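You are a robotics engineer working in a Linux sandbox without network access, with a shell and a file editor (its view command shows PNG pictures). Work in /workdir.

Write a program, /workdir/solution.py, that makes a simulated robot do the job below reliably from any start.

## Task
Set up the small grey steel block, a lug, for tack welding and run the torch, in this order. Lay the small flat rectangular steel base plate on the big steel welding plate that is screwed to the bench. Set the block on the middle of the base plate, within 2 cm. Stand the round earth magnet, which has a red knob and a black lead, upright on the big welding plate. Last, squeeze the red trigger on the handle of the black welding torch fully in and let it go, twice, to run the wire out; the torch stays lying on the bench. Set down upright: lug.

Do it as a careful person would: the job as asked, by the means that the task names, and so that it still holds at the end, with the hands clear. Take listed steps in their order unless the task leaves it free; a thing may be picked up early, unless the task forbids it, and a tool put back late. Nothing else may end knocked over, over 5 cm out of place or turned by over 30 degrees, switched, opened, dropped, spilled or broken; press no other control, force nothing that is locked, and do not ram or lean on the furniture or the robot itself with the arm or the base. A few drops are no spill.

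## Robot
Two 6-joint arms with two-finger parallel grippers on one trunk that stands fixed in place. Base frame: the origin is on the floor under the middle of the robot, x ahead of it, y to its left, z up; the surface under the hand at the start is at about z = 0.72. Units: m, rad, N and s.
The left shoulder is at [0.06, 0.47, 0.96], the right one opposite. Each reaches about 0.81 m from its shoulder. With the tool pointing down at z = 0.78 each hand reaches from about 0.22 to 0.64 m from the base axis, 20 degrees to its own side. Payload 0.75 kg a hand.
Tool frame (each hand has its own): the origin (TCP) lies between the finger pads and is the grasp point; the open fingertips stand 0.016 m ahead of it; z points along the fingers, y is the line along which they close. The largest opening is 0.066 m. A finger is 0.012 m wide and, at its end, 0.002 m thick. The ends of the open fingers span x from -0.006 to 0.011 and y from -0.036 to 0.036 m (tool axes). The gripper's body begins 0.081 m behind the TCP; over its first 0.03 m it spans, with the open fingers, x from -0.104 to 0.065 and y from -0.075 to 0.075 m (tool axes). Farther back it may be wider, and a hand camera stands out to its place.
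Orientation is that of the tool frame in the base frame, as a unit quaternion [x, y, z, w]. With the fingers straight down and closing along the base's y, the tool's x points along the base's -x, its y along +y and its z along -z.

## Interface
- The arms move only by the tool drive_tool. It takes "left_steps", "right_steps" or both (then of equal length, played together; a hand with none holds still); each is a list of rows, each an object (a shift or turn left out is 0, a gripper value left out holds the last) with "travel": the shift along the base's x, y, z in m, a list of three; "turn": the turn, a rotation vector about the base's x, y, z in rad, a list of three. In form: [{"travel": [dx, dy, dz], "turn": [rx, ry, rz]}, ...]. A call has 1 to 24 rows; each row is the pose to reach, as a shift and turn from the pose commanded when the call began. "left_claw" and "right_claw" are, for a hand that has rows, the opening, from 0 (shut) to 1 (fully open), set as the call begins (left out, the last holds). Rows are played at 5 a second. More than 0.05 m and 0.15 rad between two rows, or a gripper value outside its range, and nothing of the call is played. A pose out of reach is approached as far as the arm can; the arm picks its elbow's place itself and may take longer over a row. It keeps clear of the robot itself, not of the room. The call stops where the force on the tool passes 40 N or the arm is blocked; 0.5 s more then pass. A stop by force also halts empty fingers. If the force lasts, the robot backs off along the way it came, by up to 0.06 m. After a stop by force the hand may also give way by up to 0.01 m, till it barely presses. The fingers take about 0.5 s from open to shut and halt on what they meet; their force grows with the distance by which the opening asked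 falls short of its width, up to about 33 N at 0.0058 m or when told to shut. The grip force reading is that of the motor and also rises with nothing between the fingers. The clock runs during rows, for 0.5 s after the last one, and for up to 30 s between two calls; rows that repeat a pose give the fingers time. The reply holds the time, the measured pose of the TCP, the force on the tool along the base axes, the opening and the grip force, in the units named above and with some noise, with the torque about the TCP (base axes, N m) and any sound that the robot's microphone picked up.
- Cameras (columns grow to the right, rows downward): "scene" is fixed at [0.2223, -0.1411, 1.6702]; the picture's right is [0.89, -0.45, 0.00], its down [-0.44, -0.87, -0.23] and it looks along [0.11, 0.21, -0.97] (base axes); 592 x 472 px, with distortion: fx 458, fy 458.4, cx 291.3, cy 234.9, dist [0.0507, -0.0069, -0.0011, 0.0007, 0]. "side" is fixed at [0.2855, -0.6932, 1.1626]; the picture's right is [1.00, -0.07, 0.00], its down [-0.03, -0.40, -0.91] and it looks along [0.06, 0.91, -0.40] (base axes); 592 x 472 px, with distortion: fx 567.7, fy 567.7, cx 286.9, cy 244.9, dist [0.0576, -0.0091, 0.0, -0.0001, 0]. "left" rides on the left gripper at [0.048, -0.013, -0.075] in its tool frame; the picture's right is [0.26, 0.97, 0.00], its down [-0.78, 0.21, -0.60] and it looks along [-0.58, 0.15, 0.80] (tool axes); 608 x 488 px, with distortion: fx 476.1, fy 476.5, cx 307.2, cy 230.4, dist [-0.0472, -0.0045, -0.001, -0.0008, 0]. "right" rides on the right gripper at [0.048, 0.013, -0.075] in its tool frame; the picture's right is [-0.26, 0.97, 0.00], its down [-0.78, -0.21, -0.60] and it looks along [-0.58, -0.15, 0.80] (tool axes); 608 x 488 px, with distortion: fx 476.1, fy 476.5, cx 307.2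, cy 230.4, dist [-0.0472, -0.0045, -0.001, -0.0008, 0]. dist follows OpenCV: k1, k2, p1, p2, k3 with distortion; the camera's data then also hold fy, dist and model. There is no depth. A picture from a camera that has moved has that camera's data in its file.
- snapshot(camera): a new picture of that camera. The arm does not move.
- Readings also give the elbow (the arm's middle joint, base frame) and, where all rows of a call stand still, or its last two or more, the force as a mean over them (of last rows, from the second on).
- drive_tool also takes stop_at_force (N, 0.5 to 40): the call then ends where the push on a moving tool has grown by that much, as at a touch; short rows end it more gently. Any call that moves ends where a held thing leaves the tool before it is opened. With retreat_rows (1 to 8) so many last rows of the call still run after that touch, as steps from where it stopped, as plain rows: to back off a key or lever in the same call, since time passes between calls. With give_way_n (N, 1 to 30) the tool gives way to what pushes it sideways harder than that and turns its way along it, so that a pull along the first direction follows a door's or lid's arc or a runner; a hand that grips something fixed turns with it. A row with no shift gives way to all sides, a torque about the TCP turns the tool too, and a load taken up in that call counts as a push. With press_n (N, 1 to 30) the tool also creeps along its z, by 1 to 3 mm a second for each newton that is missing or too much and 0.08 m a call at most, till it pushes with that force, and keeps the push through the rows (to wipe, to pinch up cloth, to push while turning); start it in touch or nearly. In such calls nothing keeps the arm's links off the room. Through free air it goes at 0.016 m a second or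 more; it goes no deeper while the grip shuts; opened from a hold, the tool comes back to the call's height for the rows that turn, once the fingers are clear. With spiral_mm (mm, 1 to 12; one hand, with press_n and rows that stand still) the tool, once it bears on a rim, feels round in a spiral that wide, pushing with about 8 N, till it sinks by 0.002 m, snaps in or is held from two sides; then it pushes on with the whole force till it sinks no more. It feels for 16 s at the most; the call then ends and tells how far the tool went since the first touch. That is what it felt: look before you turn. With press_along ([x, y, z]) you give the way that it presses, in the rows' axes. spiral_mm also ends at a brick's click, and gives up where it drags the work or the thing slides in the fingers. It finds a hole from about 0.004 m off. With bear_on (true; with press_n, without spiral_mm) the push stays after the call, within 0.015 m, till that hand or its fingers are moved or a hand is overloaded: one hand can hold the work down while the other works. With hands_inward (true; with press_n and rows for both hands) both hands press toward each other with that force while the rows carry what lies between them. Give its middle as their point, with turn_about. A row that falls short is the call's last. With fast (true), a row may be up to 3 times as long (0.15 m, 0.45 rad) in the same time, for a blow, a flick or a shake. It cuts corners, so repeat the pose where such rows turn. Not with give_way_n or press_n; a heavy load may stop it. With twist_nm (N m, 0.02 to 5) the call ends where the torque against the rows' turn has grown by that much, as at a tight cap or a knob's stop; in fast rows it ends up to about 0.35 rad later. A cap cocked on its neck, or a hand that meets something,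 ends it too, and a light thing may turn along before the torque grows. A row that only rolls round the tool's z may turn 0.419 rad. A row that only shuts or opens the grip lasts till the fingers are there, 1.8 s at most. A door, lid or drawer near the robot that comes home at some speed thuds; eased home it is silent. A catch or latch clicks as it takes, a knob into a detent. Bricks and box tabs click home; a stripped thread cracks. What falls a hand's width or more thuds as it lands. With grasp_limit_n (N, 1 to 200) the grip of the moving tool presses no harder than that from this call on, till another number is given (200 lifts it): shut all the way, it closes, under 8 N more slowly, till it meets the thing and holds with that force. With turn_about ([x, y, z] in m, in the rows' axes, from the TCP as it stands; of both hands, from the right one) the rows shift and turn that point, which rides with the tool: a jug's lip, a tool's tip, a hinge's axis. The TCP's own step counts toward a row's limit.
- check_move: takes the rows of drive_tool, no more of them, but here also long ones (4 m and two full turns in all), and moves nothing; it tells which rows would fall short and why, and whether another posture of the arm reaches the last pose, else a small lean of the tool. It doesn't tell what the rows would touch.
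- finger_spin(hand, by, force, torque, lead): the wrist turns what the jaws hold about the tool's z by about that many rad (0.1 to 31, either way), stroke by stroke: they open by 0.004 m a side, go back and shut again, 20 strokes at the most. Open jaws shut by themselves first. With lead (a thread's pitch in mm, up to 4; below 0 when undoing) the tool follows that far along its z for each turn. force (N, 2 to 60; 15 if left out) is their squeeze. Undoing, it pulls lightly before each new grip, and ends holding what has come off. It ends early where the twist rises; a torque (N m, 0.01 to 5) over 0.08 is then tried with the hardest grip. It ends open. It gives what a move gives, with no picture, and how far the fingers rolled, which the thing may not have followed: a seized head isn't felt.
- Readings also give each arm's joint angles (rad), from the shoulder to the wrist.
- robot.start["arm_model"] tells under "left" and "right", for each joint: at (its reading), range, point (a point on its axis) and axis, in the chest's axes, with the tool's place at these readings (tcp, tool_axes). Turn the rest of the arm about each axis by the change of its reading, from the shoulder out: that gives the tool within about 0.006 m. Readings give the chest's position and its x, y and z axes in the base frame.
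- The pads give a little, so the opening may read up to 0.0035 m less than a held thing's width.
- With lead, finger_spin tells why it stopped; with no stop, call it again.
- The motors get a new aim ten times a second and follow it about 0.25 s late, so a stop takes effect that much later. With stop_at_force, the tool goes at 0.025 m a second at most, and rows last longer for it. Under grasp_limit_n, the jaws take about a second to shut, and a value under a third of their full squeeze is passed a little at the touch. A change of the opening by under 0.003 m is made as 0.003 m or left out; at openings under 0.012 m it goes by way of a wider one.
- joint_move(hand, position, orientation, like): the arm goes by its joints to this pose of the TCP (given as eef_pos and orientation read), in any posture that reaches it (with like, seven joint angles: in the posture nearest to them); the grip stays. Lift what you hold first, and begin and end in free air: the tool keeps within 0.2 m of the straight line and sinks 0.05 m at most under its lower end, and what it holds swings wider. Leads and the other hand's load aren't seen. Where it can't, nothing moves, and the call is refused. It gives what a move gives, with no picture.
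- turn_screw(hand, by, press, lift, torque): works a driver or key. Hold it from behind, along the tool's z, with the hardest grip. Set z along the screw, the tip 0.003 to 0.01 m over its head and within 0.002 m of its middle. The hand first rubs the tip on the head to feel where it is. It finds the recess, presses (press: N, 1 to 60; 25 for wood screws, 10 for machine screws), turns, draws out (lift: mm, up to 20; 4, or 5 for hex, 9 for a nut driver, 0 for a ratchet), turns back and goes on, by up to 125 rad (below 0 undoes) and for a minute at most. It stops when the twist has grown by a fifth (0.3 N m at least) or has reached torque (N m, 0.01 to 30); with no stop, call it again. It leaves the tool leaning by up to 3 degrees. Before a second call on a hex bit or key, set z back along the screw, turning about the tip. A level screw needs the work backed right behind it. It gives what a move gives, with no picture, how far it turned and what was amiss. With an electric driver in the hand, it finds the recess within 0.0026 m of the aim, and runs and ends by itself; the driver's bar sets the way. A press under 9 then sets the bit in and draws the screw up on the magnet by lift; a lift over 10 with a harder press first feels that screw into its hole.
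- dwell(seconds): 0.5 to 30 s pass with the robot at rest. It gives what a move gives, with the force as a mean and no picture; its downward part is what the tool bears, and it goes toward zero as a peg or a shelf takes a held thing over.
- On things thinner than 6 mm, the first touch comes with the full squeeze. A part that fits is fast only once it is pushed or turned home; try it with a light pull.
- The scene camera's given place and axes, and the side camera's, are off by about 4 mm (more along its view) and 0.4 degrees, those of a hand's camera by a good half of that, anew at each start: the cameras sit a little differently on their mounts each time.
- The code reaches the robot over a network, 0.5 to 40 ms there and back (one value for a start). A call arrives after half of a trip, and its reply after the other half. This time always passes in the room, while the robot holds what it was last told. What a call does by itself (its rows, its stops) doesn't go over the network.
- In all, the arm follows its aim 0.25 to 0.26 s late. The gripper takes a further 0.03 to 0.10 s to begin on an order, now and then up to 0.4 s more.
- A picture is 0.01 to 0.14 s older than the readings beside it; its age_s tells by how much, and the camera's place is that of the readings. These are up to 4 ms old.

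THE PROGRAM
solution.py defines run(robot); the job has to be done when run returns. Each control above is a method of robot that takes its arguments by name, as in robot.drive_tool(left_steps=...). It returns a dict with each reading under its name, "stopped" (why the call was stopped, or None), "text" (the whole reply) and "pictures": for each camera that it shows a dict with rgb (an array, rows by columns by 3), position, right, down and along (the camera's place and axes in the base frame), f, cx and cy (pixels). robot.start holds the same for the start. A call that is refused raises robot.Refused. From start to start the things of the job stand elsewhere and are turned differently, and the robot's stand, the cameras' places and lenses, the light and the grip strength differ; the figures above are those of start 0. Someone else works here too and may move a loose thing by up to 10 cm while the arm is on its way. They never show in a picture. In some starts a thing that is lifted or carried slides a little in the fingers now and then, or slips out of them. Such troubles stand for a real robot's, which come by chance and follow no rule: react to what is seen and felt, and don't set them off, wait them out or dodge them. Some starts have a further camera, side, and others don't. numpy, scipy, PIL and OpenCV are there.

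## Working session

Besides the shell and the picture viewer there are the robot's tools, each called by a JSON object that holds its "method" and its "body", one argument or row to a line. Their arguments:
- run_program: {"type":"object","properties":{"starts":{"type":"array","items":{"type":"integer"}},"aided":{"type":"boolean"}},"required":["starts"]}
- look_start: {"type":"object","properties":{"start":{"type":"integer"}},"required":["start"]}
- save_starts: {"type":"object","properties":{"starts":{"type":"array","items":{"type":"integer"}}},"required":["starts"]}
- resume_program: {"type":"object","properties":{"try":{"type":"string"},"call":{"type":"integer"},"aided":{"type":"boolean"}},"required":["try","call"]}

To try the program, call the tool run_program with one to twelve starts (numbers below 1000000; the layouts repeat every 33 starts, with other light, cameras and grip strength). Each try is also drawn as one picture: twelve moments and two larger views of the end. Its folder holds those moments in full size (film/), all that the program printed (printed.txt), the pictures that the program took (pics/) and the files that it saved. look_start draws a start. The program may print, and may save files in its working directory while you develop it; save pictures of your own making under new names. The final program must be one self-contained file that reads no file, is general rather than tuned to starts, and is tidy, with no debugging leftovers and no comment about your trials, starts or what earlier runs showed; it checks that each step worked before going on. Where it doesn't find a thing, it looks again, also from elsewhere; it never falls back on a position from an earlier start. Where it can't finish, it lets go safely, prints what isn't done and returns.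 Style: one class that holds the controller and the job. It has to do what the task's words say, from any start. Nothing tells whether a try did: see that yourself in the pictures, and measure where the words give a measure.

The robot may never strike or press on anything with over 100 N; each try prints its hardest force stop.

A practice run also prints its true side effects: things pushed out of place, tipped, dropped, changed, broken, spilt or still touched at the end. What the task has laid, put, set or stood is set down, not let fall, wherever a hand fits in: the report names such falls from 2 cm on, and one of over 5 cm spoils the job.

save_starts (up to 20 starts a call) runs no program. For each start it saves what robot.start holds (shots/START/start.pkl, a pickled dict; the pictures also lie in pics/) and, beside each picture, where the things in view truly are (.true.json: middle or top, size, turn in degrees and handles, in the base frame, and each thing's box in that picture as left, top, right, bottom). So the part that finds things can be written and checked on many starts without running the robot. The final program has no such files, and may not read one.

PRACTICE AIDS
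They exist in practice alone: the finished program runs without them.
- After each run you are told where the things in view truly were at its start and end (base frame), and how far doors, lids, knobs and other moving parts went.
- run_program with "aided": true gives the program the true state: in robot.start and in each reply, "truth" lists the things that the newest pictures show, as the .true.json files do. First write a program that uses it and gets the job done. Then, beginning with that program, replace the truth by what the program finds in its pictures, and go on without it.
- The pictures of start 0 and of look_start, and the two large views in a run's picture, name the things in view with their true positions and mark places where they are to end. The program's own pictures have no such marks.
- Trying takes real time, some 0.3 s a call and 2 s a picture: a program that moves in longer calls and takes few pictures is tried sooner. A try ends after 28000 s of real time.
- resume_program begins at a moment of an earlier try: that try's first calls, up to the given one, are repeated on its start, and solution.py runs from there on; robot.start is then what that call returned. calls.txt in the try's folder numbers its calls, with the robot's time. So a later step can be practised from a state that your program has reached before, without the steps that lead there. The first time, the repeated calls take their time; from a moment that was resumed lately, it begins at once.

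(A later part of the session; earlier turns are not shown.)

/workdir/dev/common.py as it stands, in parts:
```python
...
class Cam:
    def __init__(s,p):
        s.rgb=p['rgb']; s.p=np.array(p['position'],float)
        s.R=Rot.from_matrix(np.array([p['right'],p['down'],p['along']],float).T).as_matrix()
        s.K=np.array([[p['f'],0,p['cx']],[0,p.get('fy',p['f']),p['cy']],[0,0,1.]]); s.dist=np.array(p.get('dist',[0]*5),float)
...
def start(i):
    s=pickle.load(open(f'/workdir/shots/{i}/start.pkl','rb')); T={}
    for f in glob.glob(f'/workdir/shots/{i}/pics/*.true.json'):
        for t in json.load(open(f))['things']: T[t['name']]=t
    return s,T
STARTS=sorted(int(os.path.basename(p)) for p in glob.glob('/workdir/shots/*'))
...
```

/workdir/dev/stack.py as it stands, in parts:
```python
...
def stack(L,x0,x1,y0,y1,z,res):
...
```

View /workdir/view/a.png

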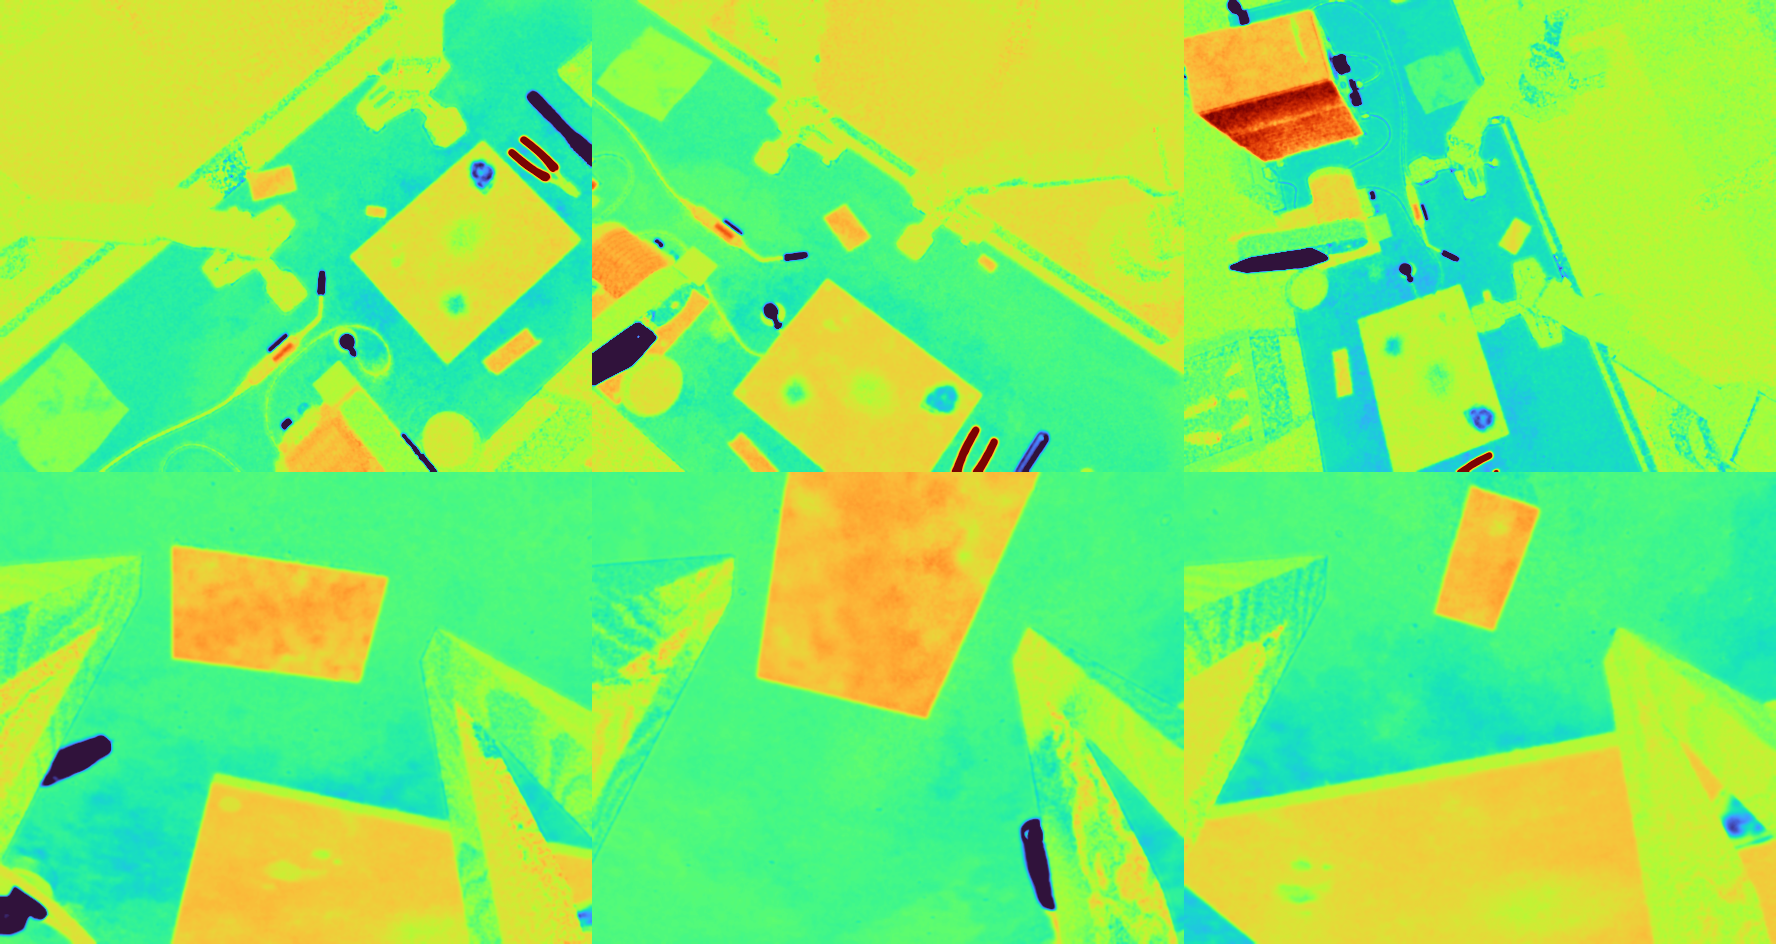

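```bash
cd /workdir/dev; cat > t3.py <<'E'
from common import *
from scipy.ndimage import map_coordinates
# per picture: the three silhouette lines at each fingertip
SEG={'near':[((148,86),(40,93)),((148,86),(146,128)),((146,128),(40,328))],'far':[((447,159),(560,221)),((447,159),(430,195)),((430,195),(462,385))]}
res={}
for h in ['left','right']:
  for i in STARTS:
    s,T=start(i); c=Cam(s['pictures'][h]); g=cv2.GaussianBlur(np.sqrt(c.rgb.astype(np.float32).mean(-1)),(0,0),.8)
    flip=(lambda p: p) if h=='left' else (lambda p: np.stack([2*307.2-p[...,0],p[...,1]],-1))
    out=[]
    for k,segs in SEG.items():
        ctr=np.array([60,160.] if k=='near' else [520,280.])
        P=[];N=[]
        for a,b in segs:
            a,b=np.array(a,float),np.array(b,float); d=(b-a)/np.linalg.norm(b-a); n=np.array([d[1],-d[0]]); n*=np.sign(n@(a-ctr))
            P.append(a+(b-a)*np.linspace(.12,.9,25)[:,None]); N.append(n)
        smp=lambda p: map_coordinates(g,flip(p).reshape(-1,2).T[::-1],order=1,mode='nearest').reshape(p.shape[:-1])
        o=np.stack(np.meshgrid(np.arange(-25,26),np.arange(-25,26)),-1).reshape(-1,2)
        sc=sum(np.clip(smp(p[None]+o[:,None]+2.5*n)-smp(p[None]+o[:,None]-2.5*n),-1,2).mean(1) for p,n in zip(P,N)); o=o[sc.argmax()]
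        Ls=[]
        for p,n in zip(P,N):
            t=np.arange(-7,7.01,.1); q=p+o; gr=smp(q[:,None]+(t[:,None]+.7)*n)-smp(q[:,None]+(t[:,None]-.7)*n)
            e=q+t[gr.argmax(1)][:,None]*n
            u=cv2.undistortPoints(flip(e).reshape(-1,1,2),c.K,c.dist).reshape(-1,2)
            vx,vy,x0,y0=cv2.fitLine((u*476).astype(np.float32),cv2.DIST_L1,0,.01,.01).ravel(); Ls.append(np.array([vy,-vx,-(vy*x0-vx*y0)/476]))
        for a,b in [(0,1),(1,2)]:
            x=np.cross(Ls[a],Ls[b]); out.append(x[:2]/x[2])
        for L,ref in [(Ls[0],segs[0][1]),(Ls[2],segs[2][1])]:
            u=cv2.undistortPoints(flip(np.array([ref],float)).reshape(-1,1,2),c.K,c.dist).ravel(); out.append(u-L[:2]*(L[:2]@u+L[2]))
    out=np.array(out); 
    if h=='right': out[:,0]*=-1
    res[h,i]=out
for h in ['left','right']:
    A=np.array([res[h,i] for i in STARTS])*476
    print(h); print(np.round(np.median(A,0),1).tolist()); print(np.round(1.48*np.median(abs(A-np.median(A,0)),0),1).tolist())
    R=np.mean([Rot.from_quat(start(i)[0][h+'_orientation']).as_matrix().T@Cam(start(i)[0]['pictures'][h]).R for i in STARTS],0)
    t=np.mean([Rot.from_quat(start(i)[0][h+'_orientation']).as_matrix().T@(Cam(start(i)[0]['pictures'][h]).p-start(i)[0][h+'_eef_pos']) for i in STARTS],0); print(np.round(R,4),t)
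    if h=='left': RL=R
A=np.median(np.array(list(res.values())),0); t=np.array([.0477,-.0127,-.0752])
rays=np.c_[A,np.ones(8)]@RL.T
for k in range(2):
    a=rays[k]; b=rays[4+k]*[1,-1,1]; t2=t*[1,-1,1]
    x=np.linalg.lstsq(np.c_[a,-b],t2-t,rcond=None)[0]; print('corner',np.round((t+x[0]*a)*1000,2),np.round((t2+x[1]*b)*1000,2))
for k in range(8): 
    y=-.033 if k<4 else .033; print(k,np.round((t+rays[k]*(y-t[1])/rays[k,1])*1000,2))
pickle.dump((res,RL),open('fing.pkl','wb'))
E
python3 t3.py
```

```text
left
[[-154.1, -148.2], [-157.2, -99.7], [-272.1, -140.1], [-264.9, 103.1], [155.4, -68.2], [135.9, -30.6], [259.0, -13.8], [172.4, 153.3]]
[[9.2, 8.1], [8.4, 7.7], [0.6, 11.4], [9.1, 4.8], [5.7, 7.7], [6.2, 7.7], [3.8, 7.5], [6.3, 1.2]]
[[ 2.560e-01 -7.762e-01 -5.762e-01]
 [ 9.667e-01  2.054e-01  1.529e-01]
 [-3.000e-04 -5.961e-01  8.029e-01]] [ 0.04749883 -0.01271682 -0.07534169]
right
[[-151.1, -149.4], [-153.9, -101.7], [-273.1, -141.6], [-266.1, 103.1], [158.5, -70.3], [139.1, -31.6], [259.0, -14.9], [175.2, 152.4]]
[[9.9, 11.5], [9.3, 9.9], [0.6, 15.4], [13.3, 6.8], [9.6, 8.7], [8.2, 8.2], [4.7, 9.4], [10.3, 2.0]]
[[-2.563e-01 -7.759e-01 -5.765e-01]
 [ 9.666e-01 -2.055e-01 -1.531e-01]
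 [ 4.000e-04 -5.964e-01  8.027e-01]] [ 0.0478697   0.01253887 -0.07507332]
corner [  8.03 -33.97  18.97] [  7.7  -33.97  18.83]
corner [ -2.18 -33.63  18.04] [ -2.21 -33.63  18.02]
0 [  9.85 -33.    14.65]
1 [ -0.67 -33.    15.22]
2 [ 26.05 -33.   -32.08]
3 [ -4.99 -33.   -35.16]
4 [ 8.53 33.   16.87]
5 [-1.53 33.   16.75]
6 [ 19.61  33.   -19.44]
7 [-10.66  33.   -26.42]
```

```bash
cd /workdir/dev; cat > t4.py <<'E'
from common import *
from scipy.optimize import least_squares
res,RL=pickle.load(open('fing.pkl','rb')); A=np.array(list(res.values())); t=np.array([.0477,-.0127,-.0752])
n=len(A)
def model(m):
    a=np.array([m[0],.033+m[6],.016]); b=np.array([m[1],.033,.016]); a2=np.array([m[2],m[3],-.02]); b2=np.array([m[4],m[5],-.02]); return np.array([a,b,a2,b2])
def one(m,x,obs):
    P=model(m); R=Rot.from_rotvec(x[3:]).as_matrix()@RL; r=[]
    for s,o in [(-1,obs[:4]),(1,obs[4:])]:
        c=(P*[1,s,1]-t-x[:3])@R; u=c[:,:2]/c[:,2:]
        r+=list((u[:2]-o[:2]).ravel())
        for k in (0,1):
            d=u[2+k]-u[k]; d/=np.linalg.norm(d); r.append(d[0]*(o[2+k]-u[k])[1]-d[1]*(o[2+k]-u[k])[0])
    return np.r_[np.array(r)*476/.6,x[:3]/.002,x[3:]/.005]
def f(z): return np.concatenate([one(z[:7],z[7+6*k:13+6*k],A[k]) for k in range(n)])
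S=np.zeros((18*n,7+6*n)); S[:,:7]=1
for k in range(n): S[18*k:18*k+18,7+6*k:13+6*k]=1
r=least_squares(f,np.r_[.009,-.001,.02,.045,-.012,.034,0,np.zeros(6*n)],jac_sparsity=S,loss='soft_l1',x_scale=1e-3,max_nfev=60)
print(np.round(model(r.x[:7])*1000,2)); X=r.x[7:].reshape(n,6); print(np.round(X.mean(0)*1000,2),np.round(X.std(0)*1000,2))
print(np.round(np.median(abs(r.fun.reshape(n,18)),0)*.6,2))
E
python3 t4.py
```

```text
[[  9.09  33.06  16.  ]
 [ -1.29  33.    16.  ]
 [ 16.51  48.11 -20.  ]
 [-13.29  36.07 -20.  ]]
[-0.02  0.18 -0.61  1.11 -0.1  -2.85] [1.92 1.33 2.31 2.31 3.55 2.93]
[0.13 0.42 0.19 0.33 0.12 0.08 0.35 0.31 0.26 0.17 0.28 0.09 0.32 0.24
 0.5  0.18 0.24 0.37]
```

```bash
cd /workdir/dev; cat > p1.py <<'E'
"""Set up a lug for tack welding and run the torch, with a two-armed robot.

The scene camera gives the rough places of things; the hand cameras guide every grasp.
A hand's pose is written (x, y, z, yaw, lean): yaw turns the hand about the vertical, and
lean tips the fingers forward about the line along which they close.
"""
from types import SimpleNamespace

import cv2
import numpy as np
from scipy.spatial.transform import Rotation

BENCH_Z = 0.72
UP = np.array([0.0, 0.0, 1.0])

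# Sizes of the things (length, width, height).
WELDING_PLATE = (0.40, 0.30, 0.012)
BASE_PLATE = (0.10, 0.06, 0.008)
LUG = (0.04, 0.02, 0.03)
LUG_FALLEN = ((0.04, 0.03, 0.02), (0.03, 0.02, 0.04))
MAGNET = (0.05, 0.05, 0.046)
TORCH_HANDLE = (0.055, 0.042, 0.03)   # the part of the handle that bears the trigger
PLATE_Z = BENCH_Z + WELDING_PLATE[2]

# The gripper, in the tool frame.
OPENING = 0.066
FINGER_OUTLINE = np.array([[0.0165, 0.0481, -0.020], [0.0091, 0.0331, 0.016],
                           [-0.0013, 0.0330, 0.016], [-0.0133, 0.0361, -0.020]])
FINGER_ROOT = np.array([[0.027, 0.063, -0.05], [0.027, 0.037, -0.05], [-0.024, 0.037, -0.05]])


# ---------------------------------------------------------------- geometry

def about(axis, angle):
    """Rotation matrices about the x (0), y (1) or z (2) axis; angle may be an array."""
    angle = np.asarray(angle, float)
    i, j = (axis + 1) % 3, (axis + 2) % 3
    out = np.zeros(angle.shape + (3, 3))
    out[..., axis, axis] = 1
    out[..., i, i] = out[..., j, j] = np.cos(angle)
    out[..., j, i] = np.sin(angle)
    out[..., i, j] = -np.sin(angle)
    return out


def rotation(vector):
    return Rotation.from_rotvec(vector).as_matrix()


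def wrap(angle, period=2 * np.pi):
    return (angle + period / 2) % period - period / 2


def thing_at(xy, z, yaw, size):
    """A thing whose foot has its middle at (xy, z) and whose length points along yaw."""
    return SimpleNamespace(foot=np.array([xy[0], xy[1], z], float), yaw=float(yaw), size=size)


def to_base(thing, points):
    return np.asarray(points, float) @ about(2, thing.yaw).T + thing.foot


def to_local(thing, points):
    return (np.asarray(points, float) - thing.foot) @ about(2, thing.yaw)


def corners(xs, ys, zs):
    return np.array([[x, y, z] for x in xs for y in ys for z in zs], float)


def top_face(size):
    return corners((-size[0] / 2, size[0] / 2), (-size[1] / 2, size[1] / 2), (size[2],))


def circles(*rings):
    """Points on level circles, each given as (radius, height)."""
    angle = np.linspace(0, 2 * np.pi, 36, endpoint=False)
    return np.vstack([np.c_[r * np.cos(angle), r * np.sin(angle), np.full(36, z)]
                      for r, z in rings])


def coloured_parts(size):
    """The convex, evenly coloured parts by which a thing is seen: (colour, points)."""
    if size == MAGNET:
        return [("red", circles((0.012, 0.026), (0.016, 0.030), (0.016, 0.042), (0.012, 0.046)))]
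    if size == TORCH_HANDLE:
        return [("red", corners((-0.027, 0.027), (-0.021, -0.011), (0.0095, 0.0205))),
                ("teal", corners((-0.022, 0.028), (0.0, 0.010), (0.030,)))]
    return [("steel", top_face(size))]


# ---------------------------------------------------------------- pictures

def make_view(picture):
    """A picture with its camera; `usable` marks the pixels that nothing known hides."""
    axes = np.array([picture["right"], picture["down"], picture["along"]], float).T
    rgb = np.asarray(picture["rgb"], np.float32)
    usable = np.zeros(rgb.shape[:2], np.uint8)
    usable[3:-3, 3:-3] = 1
    matrix = np.array([[picture["f"], 0, picture["cx"]],
                       [0, picture.get("fy", picture["f"]), picture["cy"]], [0, 0, 1]], float)
    return SimpleNamespace(rgb=rgb, usable=usable, matrix=matrix,
                           dist=np.array(picture.get("dist", [0] * 5), float),
                           pos=np.array(picture["position"], float),
                           rot=Rotation.from_matrix(axes).as_matrix())


def project(view, points):
    """Pixels of points; those behind the camera land far outside the picture."""
    local = (np.asarray(points, float) - view.pos) @ view.rot
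    depth = np.maximum(local[..., 2], 0.002)
    x, y = local[..., 0] / depth, local[..., 1] / depth
    k1, k2, p1, p2, k3 = view.dist
    r2 = x * x + y * y
    near = np.minimum(r2, 1.5)
    gain = 1 + near * (k1 + near * (k2 + near * k3))
    inside = r2 < 1.5
    xd = x * gain + inside * (2 * p1 * x * y + p2 * (r2 + 2 * x * x))
    yd = y * gain + inside * (p1 * (r2 + 2 * y * y) + 2 * p2 * x * y)
    pixels = np.stack([xd, yd], -1) * np.diag(view.matrix)[:2] + view.matrix[:2, 2]
    return np.where(local[..., 2:] > 0.002, pixels, pixels + 1e4 * (np.abs(pixels) < 1e3))


def on_level(view, pixels, z):
    """The points at height z that these pixels show."""
    flat = cv2.undistortPoints(np.asarray(pixels, float).reshape(-1, 1, 2), view.matrix, view.dist)
    rays = np.c_[flat.reshape(-1, 2), np.ones(len(flat))] @ view.rot.T
    return view.pos + rays * ((z - view.pos[2]) / np.minimum(rays[:, 2:], -1e-3))


def sample(image, pixels):
    pixels = np.asarray(pixels, np.float32)
    return cv2.remap(image, pixels[..., 0], pixels[..., 1], cv2.INTER_LINEAR,
                     borderMode=cv2.BORDER_CONSTANT)


def hide(view, points, margin):
    """Mark the convex hull of these points as hidden, and `margin` pixels round it."""
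    ahead = (points - view.pos) @ view.rot[:, 2] > 0.004
    if ahead.sum() >= 3:
        pixels = np.clip(project(view, points[ahead]), -8000, 8000)
        hull = cv2.convexHull(pixels.round().astype(np.int32))
        cv2.fillConvexPoly(view.usable, hull, 0)
        cv2.polylines(view.usable, [hull], True, 0, 2 * margin + 1)


def tint(view, colour, blur=1.0):
    """How strongly each pixel has this colour, whatever the brightness of the light."""
    r, g, b = np.log(cv2.GaussianBlur(view.rgb, (0, 0), blur) + 6).transpose(2, 0, 1)
    if colour == "steel":
        return b - (r + g) / 2
    if colour == "red":
        return r - g - np.maximum(g - b, 0) * 1.3
    return np.minimum(g, b) - r


def edge_image(view, colour):
    """An image that is higher on a part of this colour than round it, with unbiased edges."""
    r, g, b = cv2.GaussianBlur(view.rgb, (0, 0), 1.0).transpose(2, 0, 1)
    if colour == "steel":
        ratio = (b + 6) / ((r + g) / 2 + 6)
        bench = np.percentile(ratio[(g > np.median(g)) & (r < 1.25 * g)], 30)
        return b - bench * (r + g) / 2
    if colour == "red":
        return r - 1.6 * g + 0.5 * b
    if colour == "teal":
        return (g + b) / 2 - r
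    return -(r + g + b) / 3


def outline(view, points, closed=True):
    """Points along the outline of a convex part (or an open line), and their outward normals."""
    pixels = project(view, points)
    if closed:
        order = cv2.convexHull(pixels.astype(np.float32), returnPoints=False).ravel()
        pairs = zip(order, np.roll(order, -1))
    else:
        pairs = zip(range(len(points) - 1), range(1, len(points)))
    along, normals = [], []
    for i, j in pairs:
        side = pixels[j] - pixels[i]
        length = np.linalg.norm(side) + 1e-9
        normal = np.array([side[1], -side[0]]) / length
        normal *= np.sign(normal @ (pixels[i] - pixels.mean(0)))
        count = int(np.clip(length / 3, 1, 60))
        end = min(0.5, 4 / length)
        along += [points[i] + (points[j] - points[i]) * t for t in np.linspace(end, 1 - end, count)]
        normals += [normal] * count
    return np.array(along), np.array(normals)


def moved_view(view, pivot, change):
    """The view with its camera shifted by change[:3] and turned about pivot by change[3:]."""
    turn = rotation(change[3:])
    return SimpleNamespace(**{**vars(view), "rot": turn @ view.rot,
                              "pos": pivot + change[:3] + turn @ (view.pos - pivot)})


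def find_edges(view, image, pixels, normals, reach):
    """For each outline pixel: the distance along its normal to the best edge, and its strength."""
    steps = np.arange(-reach - 1, reach + 1.01, 0.5)
    line = pixels[:, None] + steps[:, None] * normals[:, None]
    tangent = normals[:, None, ::-1] * [1, -1]
    profile = sum(sample(image, line + k * tangent) for k in (-2, 0, 2)) / 3
    free = sample(view.usable, line) > 0
    fall = (profile[:, :-4] - profile[:, 4:]) * (free[:, :-4] & free[:, 4:])
    steps = steps[2:-2]
    best = (fall * (1 - 0.3 * (steps / reach) ** 2))[:, 1:-1].argmax(1) + 1
    before, peak, after = (fall[np.arange(len(best)), best + k] for k in (-1, 0, 1))
    fine = np.clip(0.5 * (before - after) / np.minimum(before - 2 * peak + after, -1e-6), -1, 1)
    return steps[best] + 0.5 * fine, peak, free[:, len(steps) // 2 + 2]


def fit_camera(view, parts, pivot, spread, reaches, closed=True):
    """Move the camera until the outlines of parts (colour, points) lie on edges of the picture.

    `spread` is the expected size of each of the six changes, `reaches` the search distances
    in pixels. Returns the change, and the share of the unhidden outline that lies on an edge.
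    """
    images = {colour: edge_image(view, colour) for colour, _ in parts}
    change, share = np.zeros(6), 0.0
    for reach in reaches:
        now = moved_view(view, pivot, change)
        found = []
        for colour, shape in parts:
            points, normals = outline(now, shape, closed)
            pixels = project(now, points)
            offset, strength, seen = find_edges(view, images[colour], pixels, normals, reach)
            if seen.sum() >= 4:
                weight = np.clip(strength / max(np.percentile(strength[seen], 60), 1.0), 0, 1) ** 2
                goal = pixels + offset[:, None] * normals
                found.append(np.c_[points, normals, goal, weight][seen])
        if not found:
            return change, 0.0
        points, normals, goal, weight = np.split(np.vstack(found), [3, 5, 7], axis=1)
        weight = weight[:, 0]

        def misses(trial):
            return ((project(moved_view(view, pivot, trial), points) - goal) * normals).sum(1)

        for width in np.array([0.6, 0.4, 0.25, 0.25]) * reach:
            miss = misses(change)
            slope = np.stack([misses(change + step) - miss for step in np.eye(6) * 1e-5], 1) / 1e-5
            trust = weight / (1 + (miss / width) ** 2) ** 2 * min(1, 30 / len(miss)) / width ** 2
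            normal = slope.T * trust @ slope + np.diag(1 / spread ** 2)
            change = change - np.linalg.solve(normal, slope.T * trust @ miss + change / spread ** 2)
        share = np.mean((np.abs(misses(change)) < 1.5) & (weight > 0.08))
    return change, share


def find_rectangles(view, size, z, centre, radius, step, turns, image=None):
    """Places within `radius` of centre where the top of a steel box may be, best first.

    Each is (score, thing); the score is the fall in steel colour across its four sides.
    """
    image = np.clip(tint(view, "steel"), -0.35, 0.25) if image is None else image
    half = int((radius + size[0]) / step)
    axis = np.arange(-half, half + 1) * step
    grid = np.stack([*np.meshgrid(axis, axis), np.zeros((len(axis),) * 2)], -1)
    pixels = project(view, grid + [centre[0], centre[1], z + size[2]])
    free = sample(view.usable.astype(np.float32), pixels)
    flat = np.dstack([sample(image, pixels) * free, free])
    long, short = size[0] / 2 / step, size[1] / 2 / step
    band = max(2, round(min(0.28 * size[1], 0.014) / step))
    found = []
    for yaw in turns:
        warp = cv2.getRotationMatrix2D((half, half), np.degrees(yaw), 1)
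        turned = cv2.warpAffine(flat, warp, flat.shape[:2])
        falls = []
        for dim, (away, extent) in enumerate([(short, long), (long, short)]):
            box = (int(1.7 * extent) | 1, band | 1)
            strip = cv2.blur(turned, box[::-1] if dim else box, borderType=cv2.BORDER_CONSTANT)
            mean = np.where(strip[..., 1] > 0.3, strip[..., 0] / (strip[..., 1] + 1e-6), np.nan)
            for sign in (-1, 1):
                inner, outer = (np.roll(mean, sign * round(away + k * (band + 1) / 2), dim)
                                for k in (-1, 1))
                falls.append(inner - outer)
        falls = np.array(falls)
        sides = np.isfinite(falls).sum(0)
        score = (np.nan_to_num(falls).sum(0) / (0.5 * sides + 2)
                 + np.nan_to_num(falls, nan=1).min(0) * sides / 4) / 2
        score[(sides < 3) | (np.hypot(grid[..., 0], grid[..., 1]) > radius)] = 0
        peaks = np.argwhere((score == cv2.dilate(score, np.ones((9, 9)))) & (score > 0.01))
        for row, column in sorted(peaks.tolist(), key=lambda p: -score[p[0], p[1]])[:8]:
            xy = centre[:2] + (about(2, yaw) @ grid[row, column])[:2]
            found.append((float(score[row, column]), thing_at(xy, z, yaw, size)))
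    return sorted(found, key=lambda item: -item[0])


def find_patches(view, colour, least, z):
    """Patches of a colour, taken as lying at height z, as things of their apparent size."""
    mask = ((tint(view, colour) > least) & (view.usable > 0)).astype(np.uint8)
    patches = []
    for contour in cv2.findContours(mask, cv2.RETR_EXTERNAL, cv2.CHAIN_APPROX_NONE)[0]:
        if len(contour) >= 8:
            flat = on_level(view, contour[:, 0], z)[:, :2]
            centre, (a, b), angle = cv2.minAreaRect((flat * 1000).astype(np.float32))
            yaw = np.radians(angle if a >= b else angle + 90)
            patches.append(thing_at(np.array(centre) / 1000, z, yaw,
                                    (max(a, b) / 1000, min(a, b) / 1000, 0)))
    return patches


def fit_thing(view, thing, pivot, spread, reaches):
    """Refine a thing's place. What tilt and height it seems to have is the camera's error.

    Returns the thing, that error (a turn about pivot and a rise), and the outline's share.
    """
    parts = [(colour, to_base(thing, points)) for colour, points in coloured_parts(thing.size)]
    change, share = fit_camera(view, parts, pivot, np.asarray(spread, float), reaches)
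    turn = rotation(change[3:])
    swing = np.arctan2(turn[1, 0] - turn[0, 1], turn[0, 0] + turn[1, 1])
    xy = pivot + about(2, -swing) @ (thing.foot - pivot - change[:3] * [1, 1, 0])
    fitted = thing_at(xy, thing.foot[2], thing.yaw - swing, thing.size)
    return fitted, about(2, -swing) @ turn, change[2], share
E
cat > t5.py <<'E'
from common import start,STARTS,save
from p1 import *
import time
np.set_printoptions(suppress=True,precision=3,linewidth=200)
def truth(T,n): t=T[n]; return np.array(t.get('centre',t.get('top'))),np.radians(t.get('yaw',0))
for i in STARTS:
    s,T=start(i); v=make_view(s['pictures']['scene']); t0=time.time()
    c=find_rectangles(v,WELDING_PLATE,BENCH_Z,np.array([.55,0,0]),.6,.006,np.radians(np.arange(0,180,3)))
    w=c[0][1]; second=[a for a,b in c if np.linalg.norm(b.foot-w.foot)>.08][:1]
    w2,_,dz,sh=fit_thing(v,w,w.foot,[.02,.02,.005,.003,.003,.1],(6,4,2.5,2))
    p,y=truth(T,'welding plate'); p=p+about(2,y+np.pi/2)@[.01,-.01,0]
    out=f'{i:4d} W {c[0][0]:.3f} {np.array(second)} {(w2.foot-p)[:2]*1000//1} {np.degrees(wrap(w2.yaw-y,np.pi)):.1f} sh {sh:.2f} t {time.time()-t0:.1f}'
    hide(v,to_base(w2,corners((-.2,.2),(-.15,.15),(0,.012))),1); hide(v,corners((-.2,.18),np.linspace(-.6,.6,7),(.79,.84)),2)
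    for n,size in [('steel base plate',BASE_PLATE),('steel lug',LUG)]:
        t0=time.time(); c=find_rectangles(v,size,BENCH_Z,np.array([.4,0,0]),.5,.002,np.radians(np.arange(0,180,12)))
        p,y=truth(T,n); good=[x for x in c if np.linalg.norm((x[1].foot-p)[:2])<.015]; bad=[x for x in c if np.linalg.norm((x[1].foot-p)[:2])>.03]
        out+=f' | {good[0][0] if good else 0:.3f} bad {bad[0][0]:.3f} {to_local(w2,bad[0][1].foot)[:2].round(2)}'
        if good:
            w,_,dz,sh=fit_thing(v,good[0][1],good[0][1].foot,[.01,.01,.001,.001,.001,.2],(3,2,2))
            out+=f' {(w.foot-p)[:2]*1000//1} {np.degrees(wrap(w.yaw-y,np.pi)):.0f} sh {sh:.2f}'
    print(out,f'{time.time()-t0:.1f}')
E
python3 t5.py
```

```text
   0 W 0.090 [0.047] [1. 4.] -0.2 sh 0.86 t 1.2 | 0.134 bad 0.142 [0.2  0.07] [1. 6.] -1 sh 1.00 | 0.094 bad 0.221 [0.26 0.08] [1. 9.] 2 sh 1.00 0.9
   1 W 0.068 [0.042] [ 8. -2.] -0.0 sh 0.74 t 1.1 | 0.137 bad 0.119 [0.2  0.06] [ 9. -2.] -0 sh 1.00 | 0.099 bad 0.194 [0.26 0.09] [ 9. -2.] 0 sh 1.00 1.0
   2 W 0.115 [0.047] [-11.   2.] 0.2 sh 1.00 t 1.2 | 0.118 bad 0.131 [0.22 0.04] [-13.   1.] -0 sh 1.00 | 0.109 bad 0.145 [0.22 0.07] [-11.   2.] 0 sh 1.00 0.9
   3 W 0.100 [0.044] [-4.  1.] 0.2 sh 0.96 t 1.1 | 0.129 bad 0.100 [0.19 0.06] [-5. -2.] 0 sh 0.98 | 0.076 bad 0.109 [0.21 0.09] [-5.  1.] -1 sh 0.78 0.9
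   4 W 0.111 [0.041] [5. 0.] 0.0 sh 0.99 t 1.1 | 0.135 bad 0.187 [0.25 0.05] [6. 1.] -1 sh 1.00 | 0.089 bad 0.150 [0.28 0.03] [ 7. -1.] 1 sh 1.00 0.9
   5 W 0.075 [0.043] [ 2. -3.] -0.4 sh 0.87 t 1.1 | 0.131 bad 0.111 [0.19 0.07] [ 0. -3.] -1 sh 1.00 | 0.036 bad 0.103 [-0.44  0.1 ] [10.  8.] -3 sh 0.55 0.9
   6 W 0.103 [0.049] [-3.  2.] 0.4 sh 0.98 t 1.2 | 0.138 bad 0.199 [0.25 0.05] [-2.  0.] 0 sh 1.00 | 0.094 bad 0.130 [0.23 0.01] [-4.  0.] 1 sh 1.00 0.9
   7 W 0.073 [0.045] [-5. -2.] -0.1 sh 0.84 t 1.2 | 0.131 bad 0.221 [0.25 0.04] [-5. -1.] -1 sh 1.00 | 0.062 bad 0.144 [0.23 0.01] [-5. -1.] -5 sh 1.00 0.8
   8 W 0.106 [0.037] [1. 9.] -0.0 sh 1.00 t 1.6 | 0.126 bad 0.186 [0.26 0.05] [0. 9.] -0 sh 1.00 | 0.105 bad 0.225 [0.27 0.07] [0. 9.] 0 sh 1.00 0.8
   9 W 0.111 [0.042] [5. 1.] 0.1 sh 1.00 t 1.0 | 0.129 bad 0.248 [0.25 0.04] [2. 0.] -1 sh 1.00 | 0.096 bad 0.164 [0.23 0.01] [3. 1.] 2 sh 1.00 0.8
  10 W 0.095 [0.046] [7. 5.] -0.5 sh 0.86 t 1.0 | 0.072 bad 0.202 [0.25 0.05] [5. 6.] -1 sh 0.85 | 0.107 bad 0.148 [0.23 0.01] [7. 6.] -0 sh 1.00 0.8
  11 W 0.112 [0.048] [-7. -3.] -0.3 sh 0.95 t 1.1 | 0.128 bad 0.234 [0.25 0.05] [-9. -1.] -0 sh 1.00 | 0.098 bad 0.147 [0.22 0.01] [-8. -2.] -1 sh 1.00 0.8
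  12 W 0.101 [0.046] [ 4. -4.] -0.1 sh 0.93 t 1.0 | 0.075 bad 0.233 [0.25 0.04] [ 4. -6.] -1 sh 0.83 | 0.097 bad 0.147 [0.23 0.02] [ 4. -5.] -1 sh 1.00 0.8
  13 W 0.081 [0.044] [5. 5.] -0.0 sh 0.84 t 1.0 | 0.133 bad 0.190 [0.25 0.04] [5. 3.] -1 sh 1.00 | 0.104 bad 0.146 [0.23 0.01] [5. 4.] -0 sh 1.00 1.0
  14 W 0.104 [0.044] [-4.  6.] 0.1 sh 0.96 t 1.0 | 0.068 bad 0.090 [-0.33 -0.22] [-7.  3.] 0 sh 0.81 | 0.090 bad 0.085 [-0.42  0.09] [-6.  6.] -1 sh 1.00 0.8
  15 W 0.072 [0.045] [-9.  0.] 0.2 sh 0.78 t 1.1 | 0.130 bad 0.103 [0.2  0.05] [-10.  -1.] 1 sh 1.00 | 0.098 bad 0.095 [-0.44  0.1 ] [-10.   1.] -1 sh 1.00 0.9
  16 W 0.105 [0.038] [ 1. -6.] 0.1 sh 1.00 t 1.0 | 0.126 bad 0.057 [-0.44  0.06] [ 1. -7.] 0 sh 1.00 | 0.110 bad 0.202 [0.23 0.07] [ 1. -6.] 1 sh 1.00 0.8
  17 W 0.072 [0.036] [9. 6.] 0.7 sh 0.78 t 1.1 | 0.125 bad 0.142 [0.25 0.04] [14.  3.] -0 sh 0.93 | 0.103 bad 0.156 [0.23 0.08] [9. 5.] 2 sh 1.00 0.8
  18 W 0.096 [0.041] [ 3. 10.] -0.1 sh 1.00 t 1.2 | 0.119 bad 0.123 [0.25 0.04] [1. 9.] -2 sh 1.00 | 0.037 bad 0.154 [0.22 0.07] [ 1. -4.] -6 sh 0.83 0.9
  19 W 0.113 [0.046] [ 3. -7.] -0.0 sh 1.00 t 1.0 | 0.128 bad 0.256 [0.25 0.05] [-2. -7.] 0 sh 1.00 | 0.094 bad 0.163 [0.23 0.01] [ 0. -6.] 0 sh 1.00 0.8
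  20 W 0.096 [0.05] [-1.  1.] -0.1 sh 0.95 t 1.1 | 0.105 bad 0.118 [0.21 0.04] [-3.  0.] -0 sh 1.00 | 0.000 bad 0.147 [0.22 0.08] 1.0
  21 W 0.067 [0.055] [-4.  2.] 0.0 sh 0.72 t 1.4 | 0.105 bad 0.130 [0.19 0.07] [-6.  1.] -1 sh 0.83 | 0.126 bad 0.119 [0.21 0.1 ] [-4.  2.] -0 sh 1.00 1.0
  22 W 0.099 [0.047] [ 4. -2.] -0.2 sh 0.95 t 1.2 | 0.132 bad 0.217 [0.25 0.05] [ 4. -2.] -1 sh 1.00 | 0.065 bad 0.143 [0.23 0.01] [ 5. -1.] -0 sh 0.94 0.9
  23 W 0.111 [0.043] [-11.   0.] -0.0 sh 1.00 t 1.1 | 0.115 bad 0.245 [0.25 0.05] [-12.  -1.] -1 sh 1.00 | 0.078 bad 0.149 [0.26 0.08] [-11.  -1.] 2 sh 1.00 0.8
  24 W 0.082 [0.044] [3. 3.] -0.1 sh 0.83 t 1.3 | 0.146 bad 0.120 [0.21 0.04] [3. 2.] -1 sh 1.00 | 0.106 bad 0.148 [0.23 0.01] [3. 1.] 0 sh 1.00 1.0
  25 W 0.107 [0.051] [5. 4.] -0.2 sh 0.97 t 1.1 | 0.147 bad 0.204 [0.25 0.05] [4. 4.] -1 sh 1.00 | 0.103 bad 0.135 [0.23 0.01] [5. 4.] -1 sh 1.00 1.0
  26 W 0.109 [0.045] [-4.  6.] 0.0 sh 0.93 t 1.2 | 0.123 bad 0.209 [0.26 0.04] [-5.  6.] -0 sh 1.00 | 0.081 bad 0.137 [0.23 0.01] [-4.  6.] -3 sh 1.00 1.0
  27 W 0.107 [0.046] [-12.   3.] 0.3 sh 0.98 t 1.4 | 0.099 bad 0.237 [0.25 0.05] [-13.   0.] -1 sh 1.00 | 0.082 bad 0.145 [0.23 0.01] [-13.   0.] 1 sh 1.00 0.9
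  28 W 0.075 [0.04] [5. 4.] 0.2 sh 1.00 t 1.2 | 0.134 bad 0.043 [0.27 0.1 ] [4. 4.] -0 sh 1.00 | 0.113 bad 0.206 [0.23 0.07] [4. 4.] 1 sh 1.00 0.9
  29 W 0.085 [0.038] [-5. -3.] 0.1 sh 0.75 t 1.1 | 0.137 bad 0.088 [-0.08 -0.22] [-4. -4.] -0 sh 1.00 | 0.101 bad 0.110 [-0.44  0.1 ] [-4. -4.] 0 sh 1.00 0.8
  30 W 0.104 [0.042] [  2. -12.] 0.4 sh 1.00 t 1.0 | 0.049 bad 0.244 [0.25 0.04] [-11.   8.] 67 sh 0.59 | 0.108 bad 0.152 [0.23 0.01] [  3. -14.] -0 sh 1.00 0.8
  31 W 0.104 [0.048] [11. -5.] -0.0 sh 1.00 t 1.0 | 0.100 bad 0.069 [-0.08 -0.22] [ 9. -6.] -0 sh 0.91 | 0.099 bad 0.178 [0.23 0.08] [10. -5.] -1 sh 1.00 0.7
  32 W 0.111 [0.046] [-2.  5.] -0.0 sh 1.00 t 1.0 | 0.131 bad 0.230 [0.25 0.04] [-3.  4.] -0 sh 1.00 | 0.105 bad 0.149 [0.23 0.01] [-3.  5.] 2 sh 1.00 0.8
  33 W 0.113 [0.047] [-4.  2.] -0.1 sh 1.00 t 1.1 | 0.132 bad 0.239 [0.25 0.04] [-6.  2.] -0 sh 1.00 | 0.086 bad 0.156 [0.23 0.  ] [-6.  2.] 0 sh 1.00 0.7
  34 W 0.110 [0.04] [-2. -2.] 0.1 sh 0.99 t 1.1 | 0.130 bad 0.144 [0.25 0.05] [-2. -4.] -0 sh 1.00 | 0.096 bad 0.227 [0.26 0.07] [-2. -4.] 1 sh 1.00 0.8
  45 W 0.103 [0.033] [ 5. -3.] 0.0 sh 1.00 t 1.0 | 0.130 bad 0.138 [0.25 0.05] [ 6. -4.] -1 sh 1.00 | 0.084 bad 0.227 [0.26 0.08] [ 6. -6.] 1 sh 1.00 0.7
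  66 W 0.109 [0.036] [ -6. -10.] -0.2 sh 1.00 t 1.0 | 0.113 bad 0.184 [0.25 0.05] [ -9. -10.] -0 sh 0.93 | 0.108 bad 0.218 [0.27 0.07] [-7. -8.] -0 sh 1.00 0.8
  78 W 0.108 [0.04] [-1. -1.] 0.3 sh 1.00 t 1.0 | 0.132 bad 0.143 [0.21 0.04] [-1. -3.] -1 sh 1.00 | 0.098 bad 0.149 [0.22 0.08] [-2. -4.] 0 sh 1.00 0.8
 100 W 0.091 [0.05] [-7. -5.] 0.0 sh 0.84 t 1.0 | 0.137 bad 0.143 [0.25 0.04] [-6. -5.] 0 sh 1.00 | 0.099 bad 0.184 [0.23 0.02] [-6. -5.] 2 sh 1.00 0.8
1000 W 0.073 [0.049] [-14.   4.] 0.0 sh 0.87 t 1.1 | 0.106 bad 0.227 [0.25 0.05] [-13.   3.] -0 sh 1.00 | 0.000 bad 0.146 [0.22 0.01] 0.9
```

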